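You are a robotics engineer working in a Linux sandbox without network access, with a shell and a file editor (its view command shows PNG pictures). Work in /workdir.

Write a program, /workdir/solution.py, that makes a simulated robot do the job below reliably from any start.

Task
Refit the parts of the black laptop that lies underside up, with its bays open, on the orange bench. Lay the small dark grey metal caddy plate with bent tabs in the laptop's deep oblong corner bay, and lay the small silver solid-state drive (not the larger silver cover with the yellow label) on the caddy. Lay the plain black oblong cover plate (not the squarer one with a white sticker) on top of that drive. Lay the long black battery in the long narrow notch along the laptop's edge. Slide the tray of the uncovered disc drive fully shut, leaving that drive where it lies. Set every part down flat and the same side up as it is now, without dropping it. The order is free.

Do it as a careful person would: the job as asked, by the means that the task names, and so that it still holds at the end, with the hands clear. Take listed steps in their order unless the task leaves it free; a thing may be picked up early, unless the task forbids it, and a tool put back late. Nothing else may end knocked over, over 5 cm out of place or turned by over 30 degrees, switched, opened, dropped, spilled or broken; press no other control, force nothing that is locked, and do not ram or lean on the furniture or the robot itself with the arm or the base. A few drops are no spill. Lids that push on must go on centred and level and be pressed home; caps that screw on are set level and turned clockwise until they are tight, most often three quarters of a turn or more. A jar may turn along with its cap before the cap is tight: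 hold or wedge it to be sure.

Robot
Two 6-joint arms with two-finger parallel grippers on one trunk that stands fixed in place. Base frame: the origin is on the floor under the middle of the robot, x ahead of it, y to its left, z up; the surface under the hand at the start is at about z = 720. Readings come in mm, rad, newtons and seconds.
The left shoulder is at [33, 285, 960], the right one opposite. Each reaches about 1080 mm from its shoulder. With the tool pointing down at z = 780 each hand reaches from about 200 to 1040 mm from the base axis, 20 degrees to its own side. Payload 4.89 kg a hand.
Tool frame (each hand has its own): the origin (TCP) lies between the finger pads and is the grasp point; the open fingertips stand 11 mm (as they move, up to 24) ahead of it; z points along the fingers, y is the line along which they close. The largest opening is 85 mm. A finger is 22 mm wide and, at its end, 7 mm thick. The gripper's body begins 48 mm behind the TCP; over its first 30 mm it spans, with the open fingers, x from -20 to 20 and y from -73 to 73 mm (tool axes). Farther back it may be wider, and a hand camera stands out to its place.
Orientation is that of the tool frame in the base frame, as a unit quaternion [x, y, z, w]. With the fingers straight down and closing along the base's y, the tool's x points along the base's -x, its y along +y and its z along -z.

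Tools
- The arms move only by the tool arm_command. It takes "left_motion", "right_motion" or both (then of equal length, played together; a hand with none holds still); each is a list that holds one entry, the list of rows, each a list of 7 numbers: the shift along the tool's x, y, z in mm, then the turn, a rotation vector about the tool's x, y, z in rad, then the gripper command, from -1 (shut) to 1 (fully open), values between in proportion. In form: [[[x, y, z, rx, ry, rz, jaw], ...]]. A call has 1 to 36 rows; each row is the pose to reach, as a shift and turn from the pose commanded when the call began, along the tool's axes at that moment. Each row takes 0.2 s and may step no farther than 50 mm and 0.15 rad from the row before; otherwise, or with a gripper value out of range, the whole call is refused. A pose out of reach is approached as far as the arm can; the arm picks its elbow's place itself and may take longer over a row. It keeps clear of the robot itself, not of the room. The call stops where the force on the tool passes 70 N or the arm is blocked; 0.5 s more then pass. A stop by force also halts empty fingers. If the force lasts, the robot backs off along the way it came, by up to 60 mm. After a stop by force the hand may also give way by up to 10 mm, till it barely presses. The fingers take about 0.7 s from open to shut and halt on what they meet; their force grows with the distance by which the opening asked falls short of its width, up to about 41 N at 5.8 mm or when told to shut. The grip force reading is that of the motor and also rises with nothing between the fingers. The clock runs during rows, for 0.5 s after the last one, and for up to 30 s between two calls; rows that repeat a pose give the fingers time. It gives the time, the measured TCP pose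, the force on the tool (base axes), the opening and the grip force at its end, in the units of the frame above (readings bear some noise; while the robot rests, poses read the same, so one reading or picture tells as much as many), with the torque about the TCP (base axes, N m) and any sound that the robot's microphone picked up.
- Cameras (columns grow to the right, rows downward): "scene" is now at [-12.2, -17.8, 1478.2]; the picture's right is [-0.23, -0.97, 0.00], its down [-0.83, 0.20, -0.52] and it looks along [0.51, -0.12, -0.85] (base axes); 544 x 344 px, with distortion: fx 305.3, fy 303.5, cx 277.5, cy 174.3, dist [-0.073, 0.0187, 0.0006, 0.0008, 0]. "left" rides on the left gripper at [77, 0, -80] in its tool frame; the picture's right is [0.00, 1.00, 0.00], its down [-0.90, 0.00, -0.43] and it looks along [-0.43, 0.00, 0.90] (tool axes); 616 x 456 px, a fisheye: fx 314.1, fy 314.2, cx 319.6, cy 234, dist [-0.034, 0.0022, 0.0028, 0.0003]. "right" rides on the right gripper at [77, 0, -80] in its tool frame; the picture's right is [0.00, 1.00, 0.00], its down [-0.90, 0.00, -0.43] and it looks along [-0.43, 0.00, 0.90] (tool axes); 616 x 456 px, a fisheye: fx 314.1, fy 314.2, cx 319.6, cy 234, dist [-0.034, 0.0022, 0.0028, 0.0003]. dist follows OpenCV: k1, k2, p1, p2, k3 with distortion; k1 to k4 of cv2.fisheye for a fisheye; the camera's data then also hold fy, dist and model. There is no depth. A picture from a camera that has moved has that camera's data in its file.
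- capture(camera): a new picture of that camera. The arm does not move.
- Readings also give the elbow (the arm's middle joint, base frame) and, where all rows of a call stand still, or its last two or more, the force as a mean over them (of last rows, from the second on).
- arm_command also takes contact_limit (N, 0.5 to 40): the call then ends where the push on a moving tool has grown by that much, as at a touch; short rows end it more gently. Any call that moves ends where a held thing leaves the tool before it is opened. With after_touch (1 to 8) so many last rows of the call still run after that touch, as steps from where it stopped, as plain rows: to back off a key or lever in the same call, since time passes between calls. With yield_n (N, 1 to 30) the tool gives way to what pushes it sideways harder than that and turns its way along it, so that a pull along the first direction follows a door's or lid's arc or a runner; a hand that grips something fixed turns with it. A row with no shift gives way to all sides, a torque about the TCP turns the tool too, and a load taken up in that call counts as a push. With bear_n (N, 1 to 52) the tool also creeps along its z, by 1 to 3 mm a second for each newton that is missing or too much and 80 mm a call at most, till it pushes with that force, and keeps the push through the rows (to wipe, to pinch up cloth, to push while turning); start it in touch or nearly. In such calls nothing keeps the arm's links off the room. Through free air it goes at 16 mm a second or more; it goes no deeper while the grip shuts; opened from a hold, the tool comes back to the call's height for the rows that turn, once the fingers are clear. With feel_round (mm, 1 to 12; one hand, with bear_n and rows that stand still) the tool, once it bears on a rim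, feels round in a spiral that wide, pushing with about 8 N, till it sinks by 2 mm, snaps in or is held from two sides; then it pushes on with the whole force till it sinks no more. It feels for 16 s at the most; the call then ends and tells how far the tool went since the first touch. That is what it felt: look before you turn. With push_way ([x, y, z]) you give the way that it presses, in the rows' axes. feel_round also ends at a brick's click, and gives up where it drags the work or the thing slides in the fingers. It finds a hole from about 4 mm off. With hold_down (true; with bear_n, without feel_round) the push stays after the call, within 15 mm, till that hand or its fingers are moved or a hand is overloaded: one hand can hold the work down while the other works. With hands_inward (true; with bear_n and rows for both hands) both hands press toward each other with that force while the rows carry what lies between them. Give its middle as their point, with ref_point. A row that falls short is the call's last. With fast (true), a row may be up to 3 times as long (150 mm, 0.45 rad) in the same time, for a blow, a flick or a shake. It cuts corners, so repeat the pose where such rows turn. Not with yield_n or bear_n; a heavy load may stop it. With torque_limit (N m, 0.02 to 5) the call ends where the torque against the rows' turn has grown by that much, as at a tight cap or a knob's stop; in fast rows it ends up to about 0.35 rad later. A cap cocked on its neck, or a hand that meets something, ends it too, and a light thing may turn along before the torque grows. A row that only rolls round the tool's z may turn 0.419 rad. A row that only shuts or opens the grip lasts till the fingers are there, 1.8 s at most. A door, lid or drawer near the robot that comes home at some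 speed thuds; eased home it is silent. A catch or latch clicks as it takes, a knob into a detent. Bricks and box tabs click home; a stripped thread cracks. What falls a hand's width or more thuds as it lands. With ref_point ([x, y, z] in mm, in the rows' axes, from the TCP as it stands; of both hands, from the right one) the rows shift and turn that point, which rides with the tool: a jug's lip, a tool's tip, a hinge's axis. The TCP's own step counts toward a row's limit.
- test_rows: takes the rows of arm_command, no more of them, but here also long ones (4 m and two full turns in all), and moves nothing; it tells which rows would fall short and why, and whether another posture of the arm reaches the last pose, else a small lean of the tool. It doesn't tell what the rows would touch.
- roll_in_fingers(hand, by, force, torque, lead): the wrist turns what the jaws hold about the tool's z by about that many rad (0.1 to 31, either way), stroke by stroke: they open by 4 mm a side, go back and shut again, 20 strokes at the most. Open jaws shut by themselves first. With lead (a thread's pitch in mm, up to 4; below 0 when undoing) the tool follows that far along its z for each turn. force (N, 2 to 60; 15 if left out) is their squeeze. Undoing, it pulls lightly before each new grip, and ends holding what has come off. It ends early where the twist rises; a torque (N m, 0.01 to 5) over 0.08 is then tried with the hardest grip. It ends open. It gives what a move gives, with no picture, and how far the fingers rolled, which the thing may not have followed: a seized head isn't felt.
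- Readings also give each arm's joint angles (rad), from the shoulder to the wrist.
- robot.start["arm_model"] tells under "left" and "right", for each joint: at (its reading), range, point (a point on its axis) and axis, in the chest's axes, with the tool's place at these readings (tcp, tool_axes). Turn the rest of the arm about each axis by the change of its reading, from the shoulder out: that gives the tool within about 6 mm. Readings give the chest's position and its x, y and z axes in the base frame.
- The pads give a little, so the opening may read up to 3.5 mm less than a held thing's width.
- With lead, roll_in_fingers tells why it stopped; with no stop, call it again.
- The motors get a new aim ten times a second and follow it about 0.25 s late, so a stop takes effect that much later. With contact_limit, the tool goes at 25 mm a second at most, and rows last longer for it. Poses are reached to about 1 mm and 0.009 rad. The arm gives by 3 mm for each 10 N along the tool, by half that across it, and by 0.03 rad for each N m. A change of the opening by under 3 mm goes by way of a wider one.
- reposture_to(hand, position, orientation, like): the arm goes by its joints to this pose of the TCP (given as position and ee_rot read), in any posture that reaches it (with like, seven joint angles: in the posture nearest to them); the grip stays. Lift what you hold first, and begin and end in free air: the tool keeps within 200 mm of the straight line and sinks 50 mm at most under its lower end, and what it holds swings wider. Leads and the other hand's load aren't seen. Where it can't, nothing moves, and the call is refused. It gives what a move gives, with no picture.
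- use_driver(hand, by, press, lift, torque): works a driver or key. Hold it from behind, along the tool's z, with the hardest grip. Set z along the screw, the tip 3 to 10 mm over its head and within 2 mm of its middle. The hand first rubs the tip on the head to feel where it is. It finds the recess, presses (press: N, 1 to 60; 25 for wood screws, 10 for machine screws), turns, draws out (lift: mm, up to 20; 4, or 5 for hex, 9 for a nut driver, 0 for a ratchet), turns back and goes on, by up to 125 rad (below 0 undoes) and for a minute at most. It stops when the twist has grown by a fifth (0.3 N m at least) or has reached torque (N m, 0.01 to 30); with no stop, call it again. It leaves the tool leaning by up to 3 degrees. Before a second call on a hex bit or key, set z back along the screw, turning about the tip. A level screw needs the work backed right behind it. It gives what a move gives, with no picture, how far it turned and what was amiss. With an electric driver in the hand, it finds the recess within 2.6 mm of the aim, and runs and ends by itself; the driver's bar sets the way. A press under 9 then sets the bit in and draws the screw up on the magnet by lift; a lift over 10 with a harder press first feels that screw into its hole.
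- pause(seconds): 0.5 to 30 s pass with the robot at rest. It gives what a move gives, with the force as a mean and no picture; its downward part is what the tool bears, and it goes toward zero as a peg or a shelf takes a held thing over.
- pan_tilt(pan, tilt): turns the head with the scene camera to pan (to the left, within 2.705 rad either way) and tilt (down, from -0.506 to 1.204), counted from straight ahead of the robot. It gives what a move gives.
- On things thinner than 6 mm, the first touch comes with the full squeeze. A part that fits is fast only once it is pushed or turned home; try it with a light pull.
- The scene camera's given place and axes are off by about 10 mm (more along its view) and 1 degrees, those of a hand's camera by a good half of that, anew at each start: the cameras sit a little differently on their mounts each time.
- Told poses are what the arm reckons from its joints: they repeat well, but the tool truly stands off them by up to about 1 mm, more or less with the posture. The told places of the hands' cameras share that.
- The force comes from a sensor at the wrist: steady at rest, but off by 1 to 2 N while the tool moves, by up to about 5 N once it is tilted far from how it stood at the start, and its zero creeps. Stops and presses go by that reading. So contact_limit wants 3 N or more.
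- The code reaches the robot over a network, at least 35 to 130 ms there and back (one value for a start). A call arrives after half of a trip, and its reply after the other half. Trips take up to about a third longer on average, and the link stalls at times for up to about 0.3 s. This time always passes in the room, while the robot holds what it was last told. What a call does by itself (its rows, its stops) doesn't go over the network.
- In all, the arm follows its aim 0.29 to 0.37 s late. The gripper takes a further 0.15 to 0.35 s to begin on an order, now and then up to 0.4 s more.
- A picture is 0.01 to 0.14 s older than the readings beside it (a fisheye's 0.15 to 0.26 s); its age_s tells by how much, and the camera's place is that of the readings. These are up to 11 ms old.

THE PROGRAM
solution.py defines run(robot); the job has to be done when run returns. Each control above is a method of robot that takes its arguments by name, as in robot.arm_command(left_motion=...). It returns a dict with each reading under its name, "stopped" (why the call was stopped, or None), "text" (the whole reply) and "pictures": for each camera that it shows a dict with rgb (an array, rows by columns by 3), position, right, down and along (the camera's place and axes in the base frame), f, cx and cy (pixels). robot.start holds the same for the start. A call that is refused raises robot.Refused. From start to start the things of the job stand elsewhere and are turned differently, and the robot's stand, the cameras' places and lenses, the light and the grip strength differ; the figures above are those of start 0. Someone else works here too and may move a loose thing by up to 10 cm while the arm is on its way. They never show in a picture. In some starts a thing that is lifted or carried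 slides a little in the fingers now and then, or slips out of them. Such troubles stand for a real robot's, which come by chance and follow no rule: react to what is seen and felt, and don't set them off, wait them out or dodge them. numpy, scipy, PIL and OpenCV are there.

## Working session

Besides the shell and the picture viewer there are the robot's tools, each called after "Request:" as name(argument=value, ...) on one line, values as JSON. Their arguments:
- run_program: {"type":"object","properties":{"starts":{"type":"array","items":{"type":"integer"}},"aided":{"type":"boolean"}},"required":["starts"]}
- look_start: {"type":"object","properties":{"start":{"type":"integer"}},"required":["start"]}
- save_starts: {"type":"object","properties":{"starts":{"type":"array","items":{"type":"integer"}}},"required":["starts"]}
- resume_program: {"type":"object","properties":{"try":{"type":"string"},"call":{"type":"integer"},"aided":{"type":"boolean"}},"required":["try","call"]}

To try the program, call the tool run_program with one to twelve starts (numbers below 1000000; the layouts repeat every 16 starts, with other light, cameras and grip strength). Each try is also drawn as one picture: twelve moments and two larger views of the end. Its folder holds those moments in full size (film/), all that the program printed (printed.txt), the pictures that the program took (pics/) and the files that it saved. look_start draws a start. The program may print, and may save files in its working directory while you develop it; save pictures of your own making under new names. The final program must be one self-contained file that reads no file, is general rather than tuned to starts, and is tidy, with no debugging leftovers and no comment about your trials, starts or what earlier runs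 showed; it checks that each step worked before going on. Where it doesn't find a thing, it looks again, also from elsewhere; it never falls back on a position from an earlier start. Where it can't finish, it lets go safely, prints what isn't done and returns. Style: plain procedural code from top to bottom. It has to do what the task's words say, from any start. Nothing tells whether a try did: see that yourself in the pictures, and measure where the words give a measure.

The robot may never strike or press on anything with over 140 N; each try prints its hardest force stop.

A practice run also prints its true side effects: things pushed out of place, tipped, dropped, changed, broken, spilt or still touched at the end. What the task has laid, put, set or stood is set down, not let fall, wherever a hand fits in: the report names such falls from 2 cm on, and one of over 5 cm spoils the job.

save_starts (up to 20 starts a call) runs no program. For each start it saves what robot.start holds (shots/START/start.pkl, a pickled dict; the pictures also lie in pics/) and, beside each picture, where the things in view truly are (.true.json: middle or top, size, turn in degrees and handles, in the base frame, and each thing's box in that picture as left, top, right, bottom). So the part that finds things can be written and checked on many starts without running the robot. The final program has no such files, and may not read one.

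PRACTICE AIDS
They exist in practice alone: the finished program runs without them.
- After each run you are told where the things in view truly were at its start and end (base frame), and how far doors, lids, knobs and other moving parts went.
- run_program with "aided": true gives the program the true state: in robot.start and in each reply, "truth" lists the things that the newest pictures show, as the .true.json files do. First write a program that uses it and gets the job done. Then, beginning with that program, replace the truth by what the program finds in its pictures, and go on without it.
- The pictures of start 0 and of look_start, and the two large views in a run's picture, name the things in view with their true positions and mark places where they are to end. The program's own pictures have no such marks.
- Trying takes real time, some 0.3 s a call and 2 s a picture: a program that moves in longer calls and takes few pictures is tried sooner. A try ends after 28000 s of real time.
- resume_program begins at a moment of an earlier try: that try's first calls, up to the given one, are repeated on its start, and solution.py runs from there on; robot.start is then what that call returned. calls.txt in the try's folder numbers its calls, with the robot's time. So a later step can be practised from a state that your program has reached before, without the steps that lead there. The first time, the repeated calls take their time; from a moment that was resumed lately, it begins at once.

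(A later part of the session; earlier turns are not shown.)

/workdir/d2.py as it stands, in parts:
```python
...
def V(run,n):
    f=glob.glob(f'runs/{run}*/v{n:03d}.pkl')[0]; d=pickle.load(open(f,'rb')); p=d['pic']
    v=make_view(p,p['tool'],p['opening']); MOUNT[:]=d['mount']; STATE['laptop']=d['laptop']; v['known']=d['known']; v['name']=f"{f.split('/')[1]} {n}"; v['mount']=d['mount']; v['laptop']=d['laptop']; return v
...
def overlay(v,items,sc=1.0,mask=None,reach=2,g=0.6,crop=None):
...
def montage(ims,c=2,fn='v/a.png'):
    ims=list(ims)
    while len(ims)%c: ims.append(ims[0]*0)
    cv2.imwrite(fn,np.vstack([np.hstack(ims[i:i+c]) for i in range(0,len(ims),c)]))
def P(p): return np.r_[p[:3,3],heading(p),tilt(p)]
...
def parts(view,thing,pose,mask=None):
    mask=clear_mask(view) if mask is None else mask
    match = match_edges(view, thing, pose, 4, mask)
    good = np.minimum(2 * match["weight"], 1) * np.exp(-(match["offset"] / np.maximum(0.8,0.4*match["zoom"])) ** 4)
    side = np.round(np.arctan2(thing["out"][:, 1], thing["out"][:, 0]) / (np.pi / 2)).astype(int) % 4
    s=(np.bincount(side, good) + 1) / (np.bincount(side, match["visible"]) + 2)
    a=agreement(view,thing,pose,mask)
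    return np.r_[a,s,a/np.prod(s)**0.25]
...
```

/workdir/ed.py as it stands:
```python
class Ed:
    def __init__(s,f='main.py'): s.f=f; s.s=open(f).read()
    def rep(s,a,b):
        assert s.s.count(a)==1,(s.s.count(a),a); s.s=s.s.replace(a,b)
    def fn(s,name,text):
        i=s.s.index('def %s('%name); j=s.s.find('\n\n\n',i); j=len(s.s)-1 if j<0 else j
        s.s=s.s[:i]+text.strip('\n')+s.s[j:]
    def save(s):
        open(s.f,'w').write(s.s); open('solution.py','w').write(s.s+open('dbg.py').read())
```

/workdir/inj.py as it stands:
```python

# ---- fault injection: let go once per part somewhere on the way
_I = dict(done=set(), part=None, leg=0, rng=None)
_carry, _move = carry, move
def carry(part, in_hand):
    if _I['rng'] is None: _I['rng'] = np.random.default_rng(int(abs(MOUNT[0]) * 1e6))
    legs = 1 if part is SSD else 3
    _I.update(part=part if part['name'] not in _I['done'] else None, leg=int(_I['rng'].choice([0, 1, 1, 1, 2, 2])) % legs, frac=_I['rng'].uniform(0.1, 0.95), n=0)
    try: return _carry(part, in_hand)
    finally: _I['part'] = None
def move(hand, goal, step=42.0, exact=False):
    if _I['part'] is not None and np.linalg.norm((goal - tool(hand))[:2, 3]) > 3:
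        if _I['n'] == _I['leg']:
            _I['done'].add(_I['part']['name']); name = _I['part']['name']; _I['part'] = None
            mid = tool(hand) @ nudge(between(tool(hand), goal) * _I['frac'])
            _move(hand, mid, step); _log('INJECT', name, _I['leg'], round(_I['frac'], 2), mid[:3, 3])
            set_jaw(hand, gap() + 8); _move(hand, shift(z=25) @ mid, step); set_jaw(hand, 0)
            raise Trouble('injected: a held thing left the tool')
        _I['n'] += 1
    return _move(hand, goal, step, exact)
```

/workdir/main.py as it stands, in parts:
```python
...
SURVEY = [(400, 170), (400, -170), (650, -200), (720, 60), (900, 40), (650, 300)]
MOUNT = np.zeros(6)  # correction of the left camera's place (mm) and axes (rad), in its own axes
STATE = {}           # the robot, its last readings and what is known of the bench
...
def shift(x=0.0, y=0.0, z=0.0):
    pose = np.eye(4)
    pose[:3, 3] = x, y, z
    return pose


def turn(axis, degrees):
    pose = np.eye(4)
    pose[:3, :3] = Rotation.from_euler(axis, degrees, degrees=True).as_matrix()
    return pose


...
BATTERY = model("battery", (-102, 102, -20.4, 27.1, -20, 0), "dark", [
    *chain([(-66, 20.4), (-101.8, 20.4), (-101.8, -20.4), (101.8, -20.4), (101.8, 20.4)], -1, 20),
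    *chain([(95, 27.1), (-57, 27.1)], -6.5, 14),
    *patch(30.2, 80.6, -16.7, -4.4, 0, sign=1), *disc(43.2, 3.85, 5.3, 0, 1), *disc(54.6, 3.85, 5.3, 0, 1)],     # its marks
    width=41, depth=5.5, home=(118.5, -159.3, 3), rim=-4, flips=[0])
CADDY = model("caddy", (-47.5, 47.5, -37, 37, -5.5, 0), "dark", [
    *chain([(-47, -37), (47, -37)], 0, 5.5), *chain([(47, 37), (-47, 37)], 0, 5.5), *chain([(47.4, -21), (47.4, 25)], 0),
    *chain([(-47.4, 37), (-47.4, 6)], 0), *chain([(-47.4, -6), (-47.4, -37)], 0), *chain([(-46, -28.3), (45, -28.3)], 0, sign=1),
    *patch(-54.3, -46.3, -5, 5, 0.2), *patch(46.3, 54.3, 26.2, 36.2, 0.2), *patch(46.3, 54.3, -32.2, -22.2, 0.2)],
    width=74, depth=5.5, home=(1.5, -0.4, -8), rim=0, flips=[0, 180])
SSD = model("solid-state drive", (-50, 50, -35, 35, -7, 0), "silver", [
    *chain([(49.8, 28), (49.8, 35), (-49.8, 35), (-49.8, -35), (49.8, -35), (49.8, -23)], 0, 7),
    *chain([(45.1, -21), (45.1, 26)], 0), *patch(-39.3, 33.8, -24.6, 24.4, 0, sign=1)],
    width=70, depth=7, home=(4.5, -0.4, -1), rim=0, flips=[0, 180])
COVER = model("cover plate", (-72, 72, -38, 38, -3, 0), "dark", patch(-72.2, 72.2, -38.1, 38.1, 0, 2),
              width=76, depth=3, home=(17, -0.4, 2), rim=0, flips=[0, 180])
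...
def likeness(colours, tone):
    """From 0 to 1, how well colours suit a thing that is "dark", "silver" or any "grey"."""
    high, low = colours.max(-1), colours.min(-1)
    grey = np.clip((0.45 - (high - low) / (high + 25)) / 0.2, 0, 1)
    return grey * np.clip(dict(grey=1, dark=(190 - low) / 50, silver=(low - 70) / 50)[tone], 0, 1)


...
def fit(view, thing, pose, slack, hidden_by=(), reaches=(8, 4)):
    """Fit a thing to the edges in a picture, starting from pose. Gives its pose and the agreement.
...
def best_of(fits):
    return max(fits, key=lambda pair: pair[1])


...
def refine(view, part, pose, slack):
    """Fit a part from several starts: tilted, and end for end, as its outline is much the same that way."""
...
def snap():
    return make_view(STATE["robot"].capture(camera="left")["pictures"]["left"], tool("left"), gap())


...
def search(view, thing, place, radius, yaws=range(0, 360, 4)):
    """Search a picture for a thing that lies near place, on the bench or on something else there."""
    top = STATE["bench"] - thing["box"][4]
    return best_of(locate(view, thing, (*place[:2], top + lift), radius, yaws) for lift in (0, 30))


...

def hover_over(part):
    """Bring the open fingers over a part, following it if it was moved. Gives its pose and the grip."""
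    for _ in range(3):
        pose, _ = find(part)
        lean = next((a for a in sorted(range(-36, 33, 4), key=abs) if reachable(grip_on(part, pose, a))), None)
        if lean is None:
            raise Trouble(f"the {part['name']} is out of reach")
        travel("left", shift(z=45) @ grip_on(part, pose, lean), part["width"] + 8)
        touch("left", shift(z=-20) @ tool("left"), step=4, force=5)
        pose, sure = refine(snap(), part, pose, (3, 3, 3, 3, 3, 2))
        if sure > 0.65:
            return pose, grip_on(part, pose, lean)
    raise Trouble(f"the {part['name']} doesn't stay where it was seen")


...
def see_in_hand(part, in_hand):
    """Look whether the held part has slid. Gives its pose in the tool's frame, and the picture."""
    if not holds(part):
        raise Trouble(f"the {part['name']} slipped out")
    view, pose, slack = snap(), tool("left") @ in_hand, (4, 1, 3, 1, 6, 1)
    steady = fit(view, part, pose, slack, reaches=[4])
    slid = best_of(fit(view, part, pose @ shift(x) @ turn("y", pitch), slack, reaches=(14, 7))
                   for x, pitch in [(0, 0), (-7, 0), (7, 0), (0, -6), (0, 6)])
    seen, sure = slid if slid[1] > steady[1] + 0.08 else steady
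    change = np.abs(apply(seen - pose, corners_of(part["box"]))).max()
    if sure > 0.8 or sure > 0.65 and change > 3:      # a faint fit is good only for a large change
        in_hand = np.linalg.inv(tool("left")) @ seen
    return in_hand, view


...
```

```bash
cd /workdir && cat reg.py; ls runs/014_start50 | head -60
```

```text
from d2 import *
import re,sys,time
TH={'battery':(BATTERY,'laptop battery'),'caddy':(CADDY,'disk caddy'),'solid-state drive':(SSD,'solid-state drive'),'cover plate':(COVER,'service cover')}
for run in sys.argv[1:]:
    L=open(f'runs/{run}/log.txt').read().split('\n'); snaps=[]
    for l in L:
        m=re.search(r'snap v(\d+)',l)
        if m: snaps.append(int(m[1]))
        m=re.search(r'hover_over ([a-z \-]+) \[(.*?)\] ([\d.]+)',l)
        if m:
            th,tn=TH[m[1]]; far,near=V(run,snaps[-2]),V(run,snaps[-1]); STATE['bench']=far['laptop'][2,3]-32
            k=near['known'].get(tn); old=np.array(m[2].split(),float)
            t=time.time(); p,s=search(far,th,old[:3],130); t=time.time()-t
            p1,s3=fit_either_end(near,th,p,(3,3,3,3,3,2)); p2,_=fit([far,near],th,p1,(3,3,3,3,3,2),reaches=[3])
            print(run[-2:],m[1][:5],k and k[:3],'far',round(s,2),'near',P(p1).round(1),'both',P(p2).round(1),round(s3,2),round(t,1),flush=True)
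calls.txt
film
film.png
log.txt
pics
printed.txt
solution.py
v001.pkl
v002.pkl
v003.pkl
v004.pkl
v005.pkl
v006.pkl
v007.pkl
v008.pkl
v009.pkl
v010.pkl
v011.pkl
v012.pkl
v013.pkl
v014.pkl
v015.pkl
v016.pkl
v017.pkl
v018.pkl
v019.pkl
v020.pkl
v021.pkl
v022.pkl
v023.pkl
v024.pkl
v025.pkl
v026.pkl
v027.pkl
v028.pkl
v029.pkl
v030.pkl
v031.pkl
v032.pkl
v033.pkl
v034.pkl
v035.pkl
v036.pkl
v037.pkl
v038.pkl
v039.pkl
v040.pkl
v041.pkl
v042.pkl
v043.pkl
v044.pkl
v045.pkl
v046.pkl
v047.pkl
```

```bash
cd /workdir && python3 - <<'EOF'
from ed import *
e=Ed()
e.rep('silver=(low - 70) / 50','silver=(low - 55) / 50')
e.rep('''def hover_over(part):''','''def shaded(part):
    """A part as it looks right under the hand, whose shadow dulls it."""
    return dict(part, tone="grey") if part["tone"] == "silver" else part


def hover_over(part):''')
e.rep('refine(snap(), part, pose, (3, 3, 3, 3, 3, 2))','refine(snap(), shaded(part), pose, (3, 3, 3, 3, 3, 2))')
e.rep('steady = fit(view, part, pose, slack, reaches=[4])','steady = fit(view, shaded(part), pose, slack, reaches=[4])')
e.rep('slid = best_of(fit(view, part, pose @ shift(x) @ turn("y", pitch)','slid = best_of(fit(view, shaded(part), pose @ shift(x) @ turn("y", pitch)')
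e.save()
EOF
cat > reg.py <<'EOF'
from d2 import *
import re,sys,time
# survey search regression: for each part, the ranked sightings vs. where it was finally taken
TH={t['name']:t for t in (BATTERY,CADDY,SSD,COVER)}
names=sys.argv[1].split(',')
for run in sys.argv[2:]:
    run=run.split('/')[-1]
    L=open(f'runs/{run}/log.txt').read().split('\n'); real={}
    for l in L:
        m=re.search(r'hover_over ([a-z \-]+) \[(.*?)\] ([\d.]+)',l)
        if m and m[1] not in real: real[m[1]]=np.array(m[2].split(),float)
    last=V(run,20); mount=last['mount']; bench=last['laptop'][2,3]-32
    views=[V(run,n) for n in range(1,7)]; MOUNT[:]=mount; STATE['bench']=bench
    for nm,th in TH.items():
        if nm[:3] not in names: continue
        res=sorted((search(v,th,np.array([*s,bench]),240) for s,v in zip(SURVEY,views)),key=lambda p:-p[1])
        print(run[-2:],nm[:3],' '.join(f"{a:.2f}{'*' if np.linalg.norm(p[:2,3]-real[nm][:2])<25 else ' '}" for p,a in res),flush=True)
EOF
R=(runs/012_* runs/014_*); export OMP_NUM_THREADS=1 OPENBLAS_NUM_THREADS=1; time (python3 reg.py sol "${R[@]:0:7}" > o0.txt & python3 reg.py sol "${R[@]:7}" > o1.txt; wait); cat o0.txt o1.txt
```

```text
37 sol 0.90* 0.87* 0.65  0.43  0.41  0.39 
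38 sol 0.90* 0.87* 0.60  0.53  0.40  0.35 
39 sol 0.93* 0.89* 0.58  0.47  0.38  0.37 
42 sol 0.90* 0.89* 0.60  0.40  0.40  0.38 
43 sol 0.90* 0.87* 0.56  0.49  0.39  0.35 
47 sol 0.89* 0.88* 0.60  0.46  0.42  0.41 
50 sol 0.89* 0.86* 0.62  0.43  0.42  0.41 
51 sol 0.89* 0.82* 0.58  0.45  0.43  0.40 
52 sol 0.93* 0.90* 0.57  0.45  0.38  0.34 
53 sol 0.90* 0.87* 0.63  0.42  0.40  0.37 
54 sol 0.90* 0.88* 0.62  0.40  0.39  0.33 
55 sol 0.94* 0.90* 0.57  0.47  0.42  0.34 
56 sol 0.90* 0.88* 0.61  0.41  0.40  0.38 
57 sol 0.91* 0.90* 0.60  0.44  0.37  0.36 
real	1m32.565s
user	3m2.580s
sys	0m0.271s
```

```bash
cd /workdir && cat > t3.py <<'EOF'
from d2 import *
ims=[]
for run in ('012_start37','014_start53'):
    last=V(run,20); mount=last['mount']; bench=last['laptop'][2,3]-32
    views=[V(run,n) for n in range(1,7)]; MOUNT[:]=mount; STATE['bench']=bench
    res=sorted(((*search(v,SSD,np.array([*s,bench]),240),v) for s,v in zip(SURVEY,views)),key=lambda p:-p[1])
    for p,a,v in (res[0],res[2]):
        print(P(p),a,parts(v,SSD,p)); v['mount']=mount; ims.append(overlay(v,[(SSD,p)],g=1.0))
montage(ims,2)
EOF
python3 t3.py
```

```text
[948.75  85.48 746.75 166.76   4.97] 0.895605915789446 [0.9  0.89 0.96 0.78 0.97 1.  ]
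[721.46 394.54 723.97  77.72   0.88] 0.6506056320160015 [0.65 0.64 0.64 0.78 0.57 1.  ]
[950.31  85.82 743.13 166.54   5.41] 0.8952478789886761 [0.9  0.88 0.95 0.79 0.97 1.  ]
[720.68 394.66 722.7   77.8    0.8 ] 0.6300315249939621 [0.63 0.59 0.6  0.78 0.56 1.  ]
```

View /workdir/v/a.png

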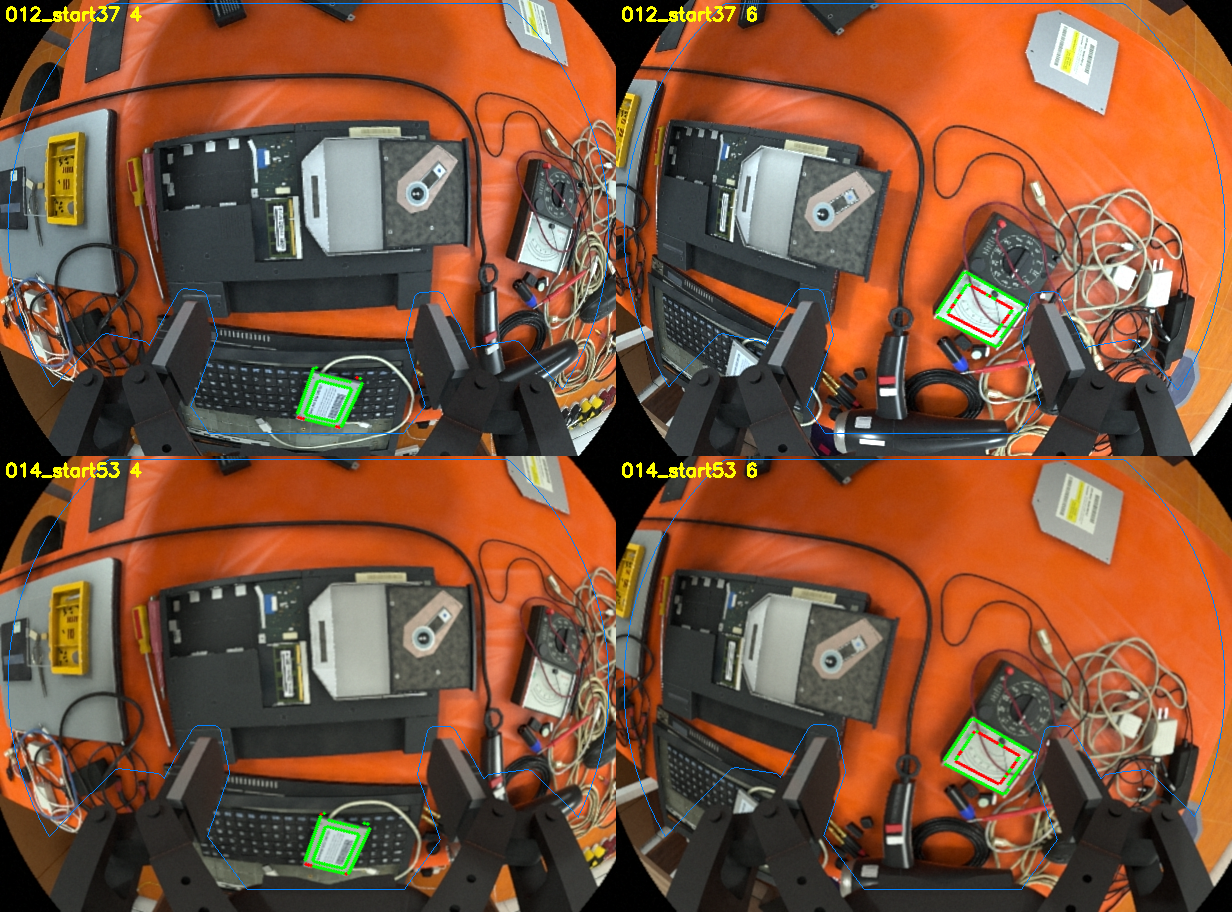

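```bash
cd /workdir && cp main.py main_v4.py && cat main.py dbg.py inj.py > solution.py && python3 -c "import solution"
```

```text
(no output)
```

Request:
run_program(starts=[45,46,48,49], aided=true)

```text
start 45: the program ran to its end; ended at 606 s after 298 calls; force stops 0; side effects: none; picture: runs/015_start45/film.png
truly, at the start (base frame, mm): disk caddy middle [346.0, 213.0, 723.0], turned 70.0 degrees; laptop disk bay top [690.0, -24.0, 739.0], turned -85.0 degrees; solid-state drive middle [998.0, 133.0, 747.0], turned -103.0 degrees; laptop battery middle [457.0, -101.0, 730.0], turned -40.0 degrees; laptop battery bay top [833.0, 106.0, 735.0], turned -85.0 degrees; service cover middle [350.0, -269.0, 721.0], turned -21.0 degrees; disc tray middle [703.0, 239.0, 756.0], slid to 60.0 (shut 0.0, open 95.0); laser sled middle [676.0, 247.0, 760.0], slid to 0.0 (shut 0.0, open 16.0); red meter plug middle [651.0, 416.0, 758.0], turned -102.0 degrees; zero knob middle [704.0, 408.0, 755.0], turned to -0.0 degrees (shut -90.0, open 90.0); drive spindle middle [705.0, 222.0, 760.0], turned to -0.0 degrees (shut 0.0, open 360.0); prying pick middle [729.0, -256.0, 745.0], turned -91.0 degrees; screw case middle [685.0, -269.0, 750.0], turned -91.0 degrees; range dial middle [687.0, 452.0, 756.0], turned to -0.0 degrees (shut 0.0, open 330.0); driver bit middle [640.0, -262.0, 747.0], turned -87.0 degrees; flat screwdriver middle [765.0, -121.0, 729.0], turned 11.0 degrees
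truly, at the end (base frame, mm): laptop disk bay top [690.0, -24.0, 739.0], turned -85.0 degrees; laptop battery middle [835.0, 107.0, 745.0], turned 95.0 degrees; laptop battery bay top [833.0, 106.0, 735.0], turned -85.0 degrees; service cover middle [689.0, -21.0, 753.0], turned 6.0 degrees; disc tray middle [708.0, 179.0, 756.0], slid to 0.0 (shut 0.0, open 95.0); near memory clip middle [717.0, 62.0, 748.0], turned to 0.0 degrees (shut 0.0, open 4.0); memory module middle [751.0, 70.0, 746.0], turned -85.0 degrees; opened laptop middle [746.0, 81.0, 740.0], turned -85.0 degrees; mains tester middle [723.0, -111.0, 727.0], turned 5.0 degrees; far memory clip middle [786.0, 68.0, 748.0], turned to 0.0 degrees (shut 0.0, open 4.0); black laptop lid middle [745.0, 81.0, 723.0], turned to -0.0 degrees (shut 0.0, open 125.0); flat screwdriver middle [765.0, -121.0, 729.0], turned 11.0 degrees; disc drive middle [710.0, 159.0, 758.0], turned -85.0 degrees; drive spindle middle [710.0, 161.0, 760.0], turned to -0.0 degrees (shut 0.0, open 360.0); hair dryer cord middle [593.0, -153.0, 726.0]; laser sled middle [682.0, 187.0, 760.0], slid to 0.0 (shut 0.0, open 16.0)
truly, parts that move: disc tray slides from 0 (shut) to 95 (open) mm: 60 at the start, -0 to 60 on the way, 0 at the end; laser sled slides from 0 (shut) to 16 (open) mm: 0 at the start, 0 to 0 on the way, 0 at the end; zero knob turns from -90 (shut) to 90 (open) degrees: -0 at the start, -0 to -0 on the way, -0 at the end; drive spindle turns from 0 (shut) to 360 (open) degrees: -0 at the start, -0 to -0 on the way, -0 at the end; range dial turns from 0 (shut) to 330 (open) degrees: -0 at the start, -0 to -0 on the way, -0 at the end; clear case lid turns from 0 (shut) to 180 (open) degrees: 180 at the start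, 180 to 180 on the way, 180 at the end; tweezer arm turns from 0 (shut) to 3 (open) degrees: -0 at the start, -0 to -0 on the way, -0 at the end; silver laptop lid turns from 0 (shut) to 130 (open) degrees: -0 at the start, -0 to -0 on the way, -0 at the end
Trouble: injected: a held thing left the tool
Trouble: injected: a held thing left the tool
Trouble: injected: a held thing left the tool
All parts are in place and the tray is shut.
robot time 605.5 calls 298 real 799

start 46: the program ran to its end; ended at 759 s after 376 calls; force stops 0; side effects: none; picture: runs/015_start46/film.png
truly, at the start (base frame, mm): disk caddy middle [335.0, 131.0, 723.0], turned 20.0 degrees; laptop disk bay top [640.0, -74.0, 739.0], turned -85.0 degrees; solid-state drive middle [948.0, 83.0, 747.0], turned -103.0 degrees; laptop battery middle [453.0, -89.0, 730.0], turned -95.0 degrees; laptop battery bay top [783.0, 56.0, 735.0], turned -85.0 degrees; service cover middle [297.0, -296.0, 721.0], turned 178.0 degrees; disc tray middle [653.0, 189.0, 756.0], slid to 60.0 (shut 0.0, open 95.0); laser sled middle [626.0, 197.0, 760.0], slid to 0.0 (shut 0.0, open 16.0); driver bit middle [590.0, -312.0, 747.0], turned -87.0 degrees; flat screwdriver middle [715.0, -171.0, 729.0], turned 11.0 degrees; screw case middle [635.0, -319.0, 750.0], turned -91.0 degrees; mains tester middle [672.0, -161.0, 727.0], turned 5.0 degrees; hair dryer cord middle [543.0, -203.0, 726.0]; prying pick middle [679.0, -306.0, 745.0], turned -91.0 degrees; red meter plug middle [601.0, 366.0, 758.0], turned -102.0 degrees; drive spindle middle [655.0, 172.0, 760.0], turned to -0.0 degrees (shut 0.0, open 360.0)
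truly, at the end (base frame, mm): laptop disk bay top [640.0, -74.0, 739.0], turned -85.0 degrees; laptop battery middle [784.0, 57.0, 745.0], turned 95.0 degrees; laptop battery bay top [783.0, 56.0, 735.0], turned -85.0 degrees; service cover middle [638.0, -58.0, 753.0], turned -175.0 degrees; disc tray middle [659.0, 128.0, 756.0], slid to 0.0 (shut 0.0, open 95.0); near memory clip middle [667.0, 12.0, 748.0], turned to 0.0 degrees (shut 0.0, open 4.0); memory module middle [701.0, 20.0, 746.0], turned -85.0 degrees; opened laptop middle [696.0, 31.0, 740.0], turned -85.0 degrees; mains tester middle [672.0, -161.0, 727.0], turned 5.0 degrees; far memory clip middle [736.0, 18.0, 748.0], turned to 0.0 degrees (shut 0.0, open 4.0); black laptop lid middle [695.0, 31.0, 723.0], turned to -0.0 degrees (shut 0.0, open 125.0); flat screwdriver middle [715.0, -171.0, 729.0], turned 11.0 degrees; disc drive middle [660.0, 109.0, 758.0], turned -85.0 degrees; drive spindle middle [660.0, 111.0, 760.0], turned to -0.0 degrees (shut 0.0, open 360.0); hair dryer cord middle [543.0, -203.0, 726.0]; laser sled middle [632.0, 136.0, 760.0], slid to 0.0 (shut 0.0, open 16.0)
truly, parts that move: disc tray slides from 0 (shut) to 95 (open) mm: 60 at the start, 0 to 60 on the way, 0 at the end; laser sled slides from 0 (shut) to 16 (open) mm: 0 at the start, 0 to 0 on the way, 0 at the end; drive spindle turns from 0 (shut) to 360 (open) degrees: -0 at the start, -0 to -0 on the way, -0 at the end; zero knob turns from -90 (shut) to 90 (open) degrees: -0 at the start, -0 to -0 on the way, -0 at the end; range dial turns from 0 (shut) to 330 (open) degrees: -0 at the start, -0 to -0 on the way, -0 at the end; clear case lid turns from 0 (shut) to 180 (open) degrees: 180 at the start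, 180 to 180 on the way, 180 at the end; tweezer arm turns from 0 (shut) to 3 (open) degrees: -0 at the start, -0 to -0 on the way, -0 at the end; near memory clip turns from 0 (shut) to 4 (open) degrees: 0 at the start, 0 to 0 on the way, 0 at the end
Trouble: injected: a held thing left the tool
Trouble: injected: a held thing left the tool
Trouble: injected: a held thing left the tool
All parts are in place and the tray is shut.
robot time 758.9 calls 376 real 1037

start 48: the program ran to its end; ended at 1715 s after 855 calls; force stops 0; side effects: none; picture: runs/015_start48/film.png
truly, at the start (base frame, mm): disk caddy middle [266.0, 9.0, 720.0], turned 3.0 degrees; laptop disk bay top [640.0, -74.0, 739.0], turned -85.0 degrees; solid-state drive middle [948.0, 83.0, 747.0], turned -103.0 degrees; laptop battery middle [416.0, -76.0, 730.0], turned 98.0 degrees; laptop battery bay top [783.0, 56.0, 735.0], turned -85.0 degrees; service cover middle [344.0, -287.0, 721.0], turned 160.0 degrees; disc tray middle [653.0, 189.0, 756.0], slid to 60.0 (shut 0.0, open 95.0); red meter plug middle [601.0, 366.0, 758.0], turned -102.0 degrees; zero knob middle [654.0, 358.0, 755.0], turned to -0.0 degrees (shut -90.0, open 90.0); range dial middle [637.0, 402.0, 756.0], turned to -0.0 degrees (shut 0.0, open 330.0); laser sled middle [626.0, 197.0, 760.0], slid to 0.0 (shut 0.0, open 16.0); test lead middle [657.0, 414.0, 748.0]; driver bit middle [590.0, -312.0, 747.0], turned -87.0 degrees; multimeter middle [673.0, 393.0, 737.0], turned -102.0 degrees; black meter plug middle [618.0, 446.0, 758.0], turned -102.0 degrees; drive spindle middle [655.0, 172.0, 760.0], turned to -0.0 degrees (shut 0.0, open 360.0)
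truly, at the end (base frame, mm): disk caddy middle [641.0, -73.0, 742.0], turned 5.0 degrees; laptop disk bay top [640.0, -74.0, 739.0], turned -85.0 degrees; solid-state drive middle [639.0, -70.0, 748.0], turned -174.0 degrees; laptop battery middle [784.0, 56.0, 745.0], turned 95.0 degrees; laptop battery bay top [783.0, 56.0, 735.0], turned -85.0 degrees; service cover middle [566.0, -82.0, 740.0], turned -175.0 degrees; disc tray middle [658.0, 128.0, 756.0], slid to 0.0 (shut 0.0, open 95.0); drive spindle middle [660.0, 111.0, 760.0], turned to 0.0 degrees (shut 0.0, open 360.0); disc drive middle [660.0, 109.0, 758.0], turned -85.0 degrees; far memory clip middle [736.0, 18.0, 748.0], turned to 0.0 degrees (shut 0.0, open 4.0); laser sled middle [632.0, 136.0, 760.0], slid to 0.0 (shut 0.0, open 16.0); memory module middle [701.0, 20.0, 746.0], turned -85.0 degrees; opened laptop middle [696.0, 31.0, 740.0], turned -85.0 degrees; black laptop lid middle [695.0, 31.0, 723.0], turned to -0.0 degrees (shut 0.0, open 125.0); red heat switch middle [838.0, 302.0, 764.0], turned to -14.0 degrees (shut -14.0, open 14.0); rubber foot middle [871.0, 264.0, 727.0], turned -55.0 degrees
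truly, parts that move: disc tray slides from 0 (shut) to 95 (open) mm: 60 at the start, 0 to 60 on the way, 0 at the end; zero knob turns from -90 (shut) to 90 (open) degrees: -0 at the start, -0 to -0 on the way, -0 at the end; range dial turns from 0 (shut) to 330 (open) degrees: -0 at the start, -0 to -0 on the way, -0 at the end; laser sled slides from 0 (shut) to 16 (open) mm: 0 at the start, 0 to 0 on the way, 0 at the end; drive spindle turns from 0 (shut) to 360 (open) degrees: -0 at the start, -0 to -0 on the way, 0 at the end; clear case lid turns from 0 (shut) to 180 (open) degrees: 180 at the start, 180 to 180 on the way, 180 at the end; tweezer arm turns from 0 (shut) to 3 (open) degrees: -0 at the start, -0 to -0 on the way, -0 at the end; near memory clip turns from 0 (shut) to 4 (open) degrees: 0 at the start, 0 to 0 on the way, 0 at the end
Trouble: injected: a held thing left the tool
Trouble: injected: a held thing left the tool
Trouble: something was in the fingers' way at the caddy
Trouble: injected: a held thing left the tool
Trouble: injected: a held thing left the tool
Trouble: the cover plate wasn't found
Trouble: the cover plate wasn't found
Trouble: the cover plate doesn't stay where it was seen
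Trouble: the cover plate doesn't stay where it was seen
Not done: the cover plate isn't in place
robot time 1715.1 calls 855 real 2439

start 49: the program ran to its end; ended at 1031 s after 513 calls; force stops 0; side effects: memory clip near was changed; picture: runs/015_start49/film.png
truly, at the start (base frame, mm): disk caddy middle [274.0, 15.0, 723.0], turned -127.0 degrees; laptop disk bay top [590.0, -124.0, 739.0], turned -85.0 degrees; solid-state drive middle [898.0, 33.0, 747.0], turned -103.0 degrees; laptop battery middle [380.0, -63.0, 730.0], turned -90.0 degrees; laptop battery bay top [733.0, 6.0, 735.0], turned -85.0 degrees; service cover middle [375.0, -348.0, 721.0], turned -60.0 degrees; disc tray middle [603.0, 139.0, 756.0], slid to 60.0 (shut 0.0, open 95.0); drive spindle middle [605.0, 122.0, 760.0], turned to -0.0 degrees (shut 0.0, open 360.0); laser sled middle [576.0, 147.0, 760.0], slid to 0.0 (shut 0.0, open 16.0); disc drive middle [610.0, 60.0, 758.0], turned -85.0 degrees; red heat switch middle [788.0, 252.0, 764.0], turned to -14.0 degrees (shut -14.0, open 14.0); zero knob middle [604.0, 308.0, 755.0], turned to -0.0 degrees (shut -90.0, open 90.0); white blower switch middle [804.0, 258.0, 768.0], turned to -14.0 degrees (shut -14.0, open 14.0); red meter plug middle [551.0, 316.0, 758.0], turned -102.0 degrees; range dial middle [587.0, 352.0, 756.0], turned to -0.0 degrees (shut 0.0, open 330.0); prying pick middle [629.0, -356.0, 745.0], turned -91.0 degrees
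truly, at the end (base frame, mm): disk caddy middle [545.0, -132.0, 752.0], turned -176.0 degrees; laptop disk bay top [590.0, -124.0, 739.0], turned -85.0 degrees; solid-state drive middle [568.0, -119.0, 752.0], turned -175.0 degrees; laptop battery middle [735.0, 7.0, 745.0], turned 95.0 degrees; laptop battery bay top [733.0, 6.0, 735.0], turned -85.0 degrees; service cover middle [568.0, -111.0, 757.0], turned 12.0 degrees; disc tray middle [609.0, 78.0, 756.0], slid to 0.0 (shut 0.0, open 95.0); near memory clip middle [616.0, -38.0, 748.0], turned to 4.0 degrees (shut 0.0, open 4.0); memory module middle [651.0, -30.0, 746.0], turned -85.0 degrees; opened laptop middle [646.0, -19.0, 740.0], turned -85.0 degrees; mains tester middle [622.0, -211.0, 727.0], turned 5.0 degrees; far memory clip middle [686.0, -32.0, 748.0], turned to 0.0 degrees (shut 0.0, open 4.0); black laptop lid middle [645.0, -19.0, 723.0], turned to -0.0 degrees (shut 0.0, open 125.0); flat screwdriver middle [665.0, -221.0, 729.0], turned 11.0 degrees; disc drive middle [610.0, 58.0, 758.0], turned -85.0 degrees; drive spindle middle [610.0, 60.0, 760.0], turned to -0.0 degrees (shut 0.0, open 360.0)
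truly, parts that move: disc tray slides from 0 (shut) to 95 (open) mm: 60 at the start, 0 to 60 on the way, 0 at the end; drive spindle turns from 0 (shut) to 360 (open) degrees: -0 at the start, -0 to -0 on the way, -0 at the end; laser sled slides from 0 (shut) to 16 (open) mm: 0 at the start, 0 to 0 on the way, 0 at the end; red heat switch turns from -14 (shut) to 14 (open) degrees: -14 at the start, -14 to -14 on the way, -14 at the end; zero knob turns from -90 (shut) to 90 (open) degrees: -0 at the start, -0 to -0 on the way, -0 at the end; white blower switch turns from -14 (shut) to 14 (open) degrees: -14 at the start, -14 to -14 on the way, -14 at the end; range dial turns from 0 (shut) to 330 (open) degrees: -0 at the start, -0 to -0 on the way, -0 at the end; clear case lid turns from 0 (shut) to 180 (open) degrees: 180 at the start, 180 to 180 on the way, 180 at the end
Trouble: injected: a held thing left the tool
Trouble: injected: a held thing left the tool
Trouble: injected: a held thing left the tool
Trouble: the solid-state drive doesn't lie flat in its place
Trouble: something was in the fingers' way at the solid-state drive
Trouble: something was in the fingers' way at the solid-state drive
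Trouble: injected: a held thing left the tool
Trouble: something was in the fingers' way at the cover plate
All parts are in place and the tray is shut.
robot time 1030.5 calls 513 real 1251
```

```bash
cd /workdir && grep -v "touch\|locate" runs/015_start49/log.txt | awk '/settled battery/{p=1} p' | cut -c1-175 | grep -v "follow_laptop" | head -120
```

```text
138 299.2 settled battery True
145 324.6 snap v026 [272.4  15.8 835.1] -37
151 338.1 snap v027 [273.5  13.6 758.5] -37
151 338.1 hover_over caddy [274.1  14.  725.5 -37.    0.4] 0.88 lean 0
155 346.4       T disk caddy [273.0, 14.0, 723.0] -127.0 0 None inhand [ 1.1 -0.4 12.7]
156 348.3       T disk caddy [273.0, 15.0, 731.0] -127.0 0 None inhand [ 1.5  0.1 12.9]
156 350.3 pick caddy [ 0.2  0.3 10.2] 73.6
157 350.3       T disk caddy [273.0, 15.0, 769.0] -127.0 0 None inhand [ 1.7  0.2 12.6]
158 351.8 snap v028 [274.2  13.8 781.6] -37
158 351.8 see_in_hand change [-0.7 -0.8  0.2  0.2 -0.2  0.4] 0.93 73.6 off [-167.2 -302.1   26.9   -0.1   -0.3   48.1]
159 351.8       T disk caddy [469.0, -138.0, 768.0] -175.0 0 None inhand [ 1.   0.3 13. ]
160 355.3       T disk caddy [468.0, -138.0, 768.0] -175.0 0 None inhand [ 1.1 -0.7 13. ]
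160 355.3 snap v029 [ 468.8 -139.1  781. ] -85
160 355.3 see_in_hand change [ 0.3  0.   0.3  0.  -0.1  0.1] 0.93 73.6 off [   2.6 -121.9   26.6   -0.3    0.2   -0.2]
161 355.3       T disk caddy [544.0, -130.0, 773.0] -175.0 0 None inhand [ 1.1 -0.  13.4]
161 357.6 INJECT caddy 1 0.62 [ 543.8 -131.5  786.5]
162 357.6       T disk caddy [544.0, -130.0, 750.0] -175.0 0 None inhand [ 1.2 -0.1 36.4]
171 372.3 snap v030 [ 592.6 -143.9  808.4] -85
176 382.1       T disk caddy [544.0, -130.0, 751.0] -175.0 7 None inhand [45.5 -1.1 22.7]
177 384.9       T disk caddy [544.0, -130.0, 753.0] -175.0 17 None inhand [45.7 -1.2 15.8]
177 387.5 feel_top left 745.3 rel 0.9
177 387.5 settled caddy True
178 387.5       T disk caddy [544.0, -130.0, 750.0] -175.0 0 None inhand [ 45.7  -0.5 100.2]
184 407.8 snap v031 [874.2  39.9 851.3] -13
194 419.7 snap v032 [896.9  31.7 784.4] -13
194 419.7 hover_over solid-state drive [898.7  32.2 750.6 -13.    5.7] 0.84 lean 7
198 428.7       T solid-state drive [898.0, 32.0, 747.0] -103.0 4 None inhand [ 0.1 -0.2 13.9]
199 430.7       T solid-state drive [898.0, 32.0, 756.0] -103.0 4 None inhand [-0.4 -0.  13.8]
199 432.6 pick solid-state drive [-0.8  0.4 10.4] 69.9
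200 432.6       T solid-state drive [898.0, 32.0, 780.0] -103.0 4 None inhand [-0.  -0.2 13.9]
201 434.0 snap v033 [896.6  31.3 793.8] -13
201 434.0 see_in_hand change [ 0.2 -0.7 -0.2 -1.4 -0.8  0.3] 0.84 69.9 off [-124.1  322.3   31.6    1.4    4.2   71.8]
202 434.0       T solid-state drive [704.0, -64.0, 781.0] -149.0 2 None inhand [ 0.2  0.1 13.4]
202 437.2 INJECT solid-state drive 0 0.63 [702.7 -63.7 794. ]
203 437.2       T solid-state drive [703.0, -64.0, 758.0] -149.0 3 None inhand [ 3.1 -1.8 36.1]
211 450.2 snap v034 [702.8 -60.6 861.3] -58
217 460.8 snap v035 [703.1 -65.9 792.5] -59
217 460.8 hover_over solid-state drive [700.8 -61.7 760.3 120.7   3.5] 0.8 lean 4
221 469.4       T solid-state drive [703.0, -65.0, 758.0] -149.0 3 None inhand [-4.   0.1 12.9]
222 471.3       T solid-state drive [703.0, -65.0, 766.0] -149.0 3 None inhand [-4.1  0.2 13.5]
222 473.1 pick solid-state drive [-0.1  0.1 10.4] 69.9
223 473.1       T solid-state drive [702.0, -65.0, 781.0] -149.0 3 None inhand [-3.5 -0.8 13.2]
224 474.4 snap v036 [700.1 -61.4 794.1] -59
224 474.4 see_in_hand change [-0.  0.  0. -0.  0. -0.] 0.76 69.9 off [  49.6 -116.7   32.    -3.     1.8   25.4]
225 474.4       T solid-state drive [590.0, -125.0, 780.0] -175.0 2 None inhand [-3.4  0.4 13.7]
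226 477.1 snap v037 [ 589.3 -121.8  793.7] -84
226 477.1 see_in_hand change [-0.  0.  0. -0.  0. -0.] 0.75 69.9 off [-0.1 -0.1 31.6  0.1 -0.4  0.2]
227 477.1       T solid-state drive [589.0, -125.0, 763.0] -174.0 1 None inhand [-3.5 -0.1 13.2]
228 479.3       T solid-state drive [590.0, -125.0, 763.0] -175.0 1 None inhand [-3.5 -0.3 13. ]
229 480.6       T disk caddy [544.0, -130.0, 752.0] -175.0 14 None inhand [ -4.6 -45.9  18. ]
229 480.6       T solid-state drive [590.0, -125.0, 756.0] -175.0 1 None inhand [-3.5  0.3 13.9]
230 483.6 snap v038 [ 589.4 -121.5  769.9] -85
230 483.6 see_in_hand change [-0.  0.  0. -0.  0. -0.] 0.73 69.9 off [ 0.1 -0.3  7.8  0.1  0.1 -0.4]
231 483.6       T disk caddy [544.0, -130.0, 752.0] -175.0 11 None inhand [ -4.1 -45.9  18. ]
231 483.6       T solid-state drive [590.0, -125.0, 749.0] -175.0 11 None inhand [-3.6  0.4 20.9]
232 487.6 lower solid-state drive
238 494.4 snap v039 [ 591.2 -141.   815.8] -85
244 506.8       T disk caddy [544.0, -130.0, 752.0] -175.0 17 None inhand [45.3 -3.9 26.6]
244 506.8       T solid-state drive [591.0, -125.0, 749.0] -175.0 10 None inhand [-2.  -3.6 29.6]
244 508.7 feel_top left 755.1 rel 4.0
246 510.0       T solid-state drive [590.0, -123.0, 749.0] -175.0 10 None inhand [-2.  -5.2 29.8]
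248 511.8       T disk caddy [544.0, -130.0, 752.0] -175.0 11 None inhand [43.5 -8.9 81.8]
248 511.8       T solid-state drive [590.0, -123.0, 749.0] -175.0 11 None inhand [-3.  -6.4 84.8]
252 521.3 snap v040 [ 591.1 -140.8  815.8] -85
258 533.7       T disk caddy [544.0, -130.0, 752.0] -175.0 17 None inhand [46.  -3.9 26.7]
258 533.7       T solid-state drive [590.0, -123.0, 749.0] -175.0 10 None inhand [-0.5 -1.3 29.4]
258 535.8 feel_top left 754.9 rel 3.3
259 535.8       T solid-state drive [590.0, -123.0, 749.0] -175.0 11 None inhand [-0.9 -1.2 29.5]
260 537.2       T solid-state drive [589.0, -122.0, 749.0] -175.0 11 None inhand [-1.  -1.6 29.6]
262 538.7       T disk caddy [544.0, -130.0, 752.0] -175.0 11 None inhand [43.4 -6.1 82.2]
266 548.0 snap v041 [ 591.7 -140.2  815.8] -85
272 560.3       T disk caddy [544.0, -130.0, 752.0] -175.0 17 None inhand [45.4 -4.4 26.7]
272 562.3 feel_top left 755.2 rel 3.9
274 565.0 settled solid-state drive False
275 565.0       T disk caddy [544.0, -130.0, 752.0] -175.0 11 None inhand [45.  -4.9 97.4]
275 565.0       T solid-state drive [589.0, -121.0, 749.0] -175.0 11 None inhand [ -0.6   0.3 100.4]
281 575.9 snap v042 [ 591.1 -140.9  815.1] -85
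287 588.2       T disk caddy [544.0, -130.0, 752.0] -175.0 17 None inhand [45.7 -4.1 26.5]
287 588.2       T solid-state drive [589.0, -122.0, 749.0] -175.0 11 None inhand [ 0.1 -0.4 29.5]
287 590.2 feel_top left 755.0 rel 3.6
289 591.6       T solid-state drive [589.0, -121.0, 749.0] -175.0 11 None inhand [-0.3  0.2 29.5]
291 592.9       T disk caddy [544.0, -130.0, 752.0] -175.0 11 None inhand [44.8 -5.2 82.4]
295 602.4 snap v043 [ 591.3 -140.7  815.1] -85
301 614.7       T disk caddy [544.0, -130.0, 752.0] -175.0 17 None inhand [45.5 -3.7 26.6]
301 616.5 feel_top left 755.1 rel 3.8
305 619.2       T disk caddy [544.0, -130.0, 752.0] -175.0 11 None inhand [44.7 -3.9 82.3]
309 628.7 snap v044 [ 591.1 -141.4  814.7] -85
315 640.9       T disk caddy [544.0, -130.0, 752.0] -175.0 17 None inhand [45.9 -4.  26.7]
315 642.8 feel_top left 755.0 rel 3.7
317 645.5 settled solid-state drive False
319 645.5       T disk caddy [544.0, -130.0, 752.0] -175.0 11 None inhand [44.4 -4.3 82. ]
322 653.7 snap v045 [ 589.4 -118.   861.8] -85
328 663.9 snap v046 [ 591.4 -122.2  783.5] -85
328 663.9 hover_over solid-state drive [ 589.  -117.3  751.8   95.4   11.5] 0.8 lean 11
335 676.6       T disk caddy [544.0, -130.0, 752.0] -175.0 17 None inhand [ -8.4 -45.   33.7]
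335 679.3 feel_top left 753.1 rel 1.3
337 680.7       T disk caddy [544.0, -130.0, 752.0] -175.0 14 None inhand [ -8.8 -23.2  33. ]
337 680.7       T solid-state drive [575.0, -123.0, 751.0] -175.0 14 None inhand [-4.6  7.9 28. ]
337 684.3 pick TROUBLE something was in the fingers' way at the solid-state drive
344 693.2 snap v047 [ 591.7 -140.6  815. ] -85
350 707.7 feel_top left 754.2 rel 2.7
352 709.0       T disk caddy [544.0, -130.0, 752.0] -175.0 13 None inhand [51.5 -5.3 24.6]
352 709.0       T solid-state drive [577.0, -123.0, 750.0] -175.0 13 None inhand [18.  -1.5 26.5]
358 720.5 snap v048 [ 591.2 -140.8  815.5] -85
364 735.1 feel_top left 754.6 rel 3.0
366 736.5       T solid-state drive [579.0, -119.0, 750.0] -175.0 13 None inhand [13.  -3.  27.1]
372 747.9 snap v049 [ 591.3 -140.8  815.8] -85
378 762.3 feel_top left 754.5 rel 3.1
380 763.6       T solid-state drive [580.0, -117.0, 750.0] -175.0 13 None inhand [10.4  2.5 27.9]
380 765.2 settled solid-state drive False
382 765.2       T disk caddy [544.0, -130.0, 752.0] -175.0 12 None inhand [47.4 -7.9 82.4]
382 765.2       T solid-state drive [580.0, -117.0, 750.0] -175.0 12 None inhand [10.4  1.6 84.2]
385 773.2 snap v050 [ 588.2 -119.4  859.4] -85
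391 783.9 snap v051 [ 582.6 -118.4  785.4] -85
391 783.9 hover_over solid-state drive [ 581.  -118.8  753.2  -84.7   12.5] 0.72 lean 12
399 798.2       T solid-state drive [581.0, -118.0, 750.0] -175.0 12 None inhand [ 1.3  0.3 27.5]
399 800.8 feel_top left 753.9 rel 0.8
401 802.1       T disk caddy [544.0, -130.0, 752.0] -175.0 16 None inhand [ -8.1 -18.2  33.4]
401 802.1       T solid-state drive [567.0, -119.0, 752.0] -175.0 16 None inhand [ 0.8  5.2 28.3]
401 805.5 pick TROUBLE something was in the fingers' way at the solid-state drive
```

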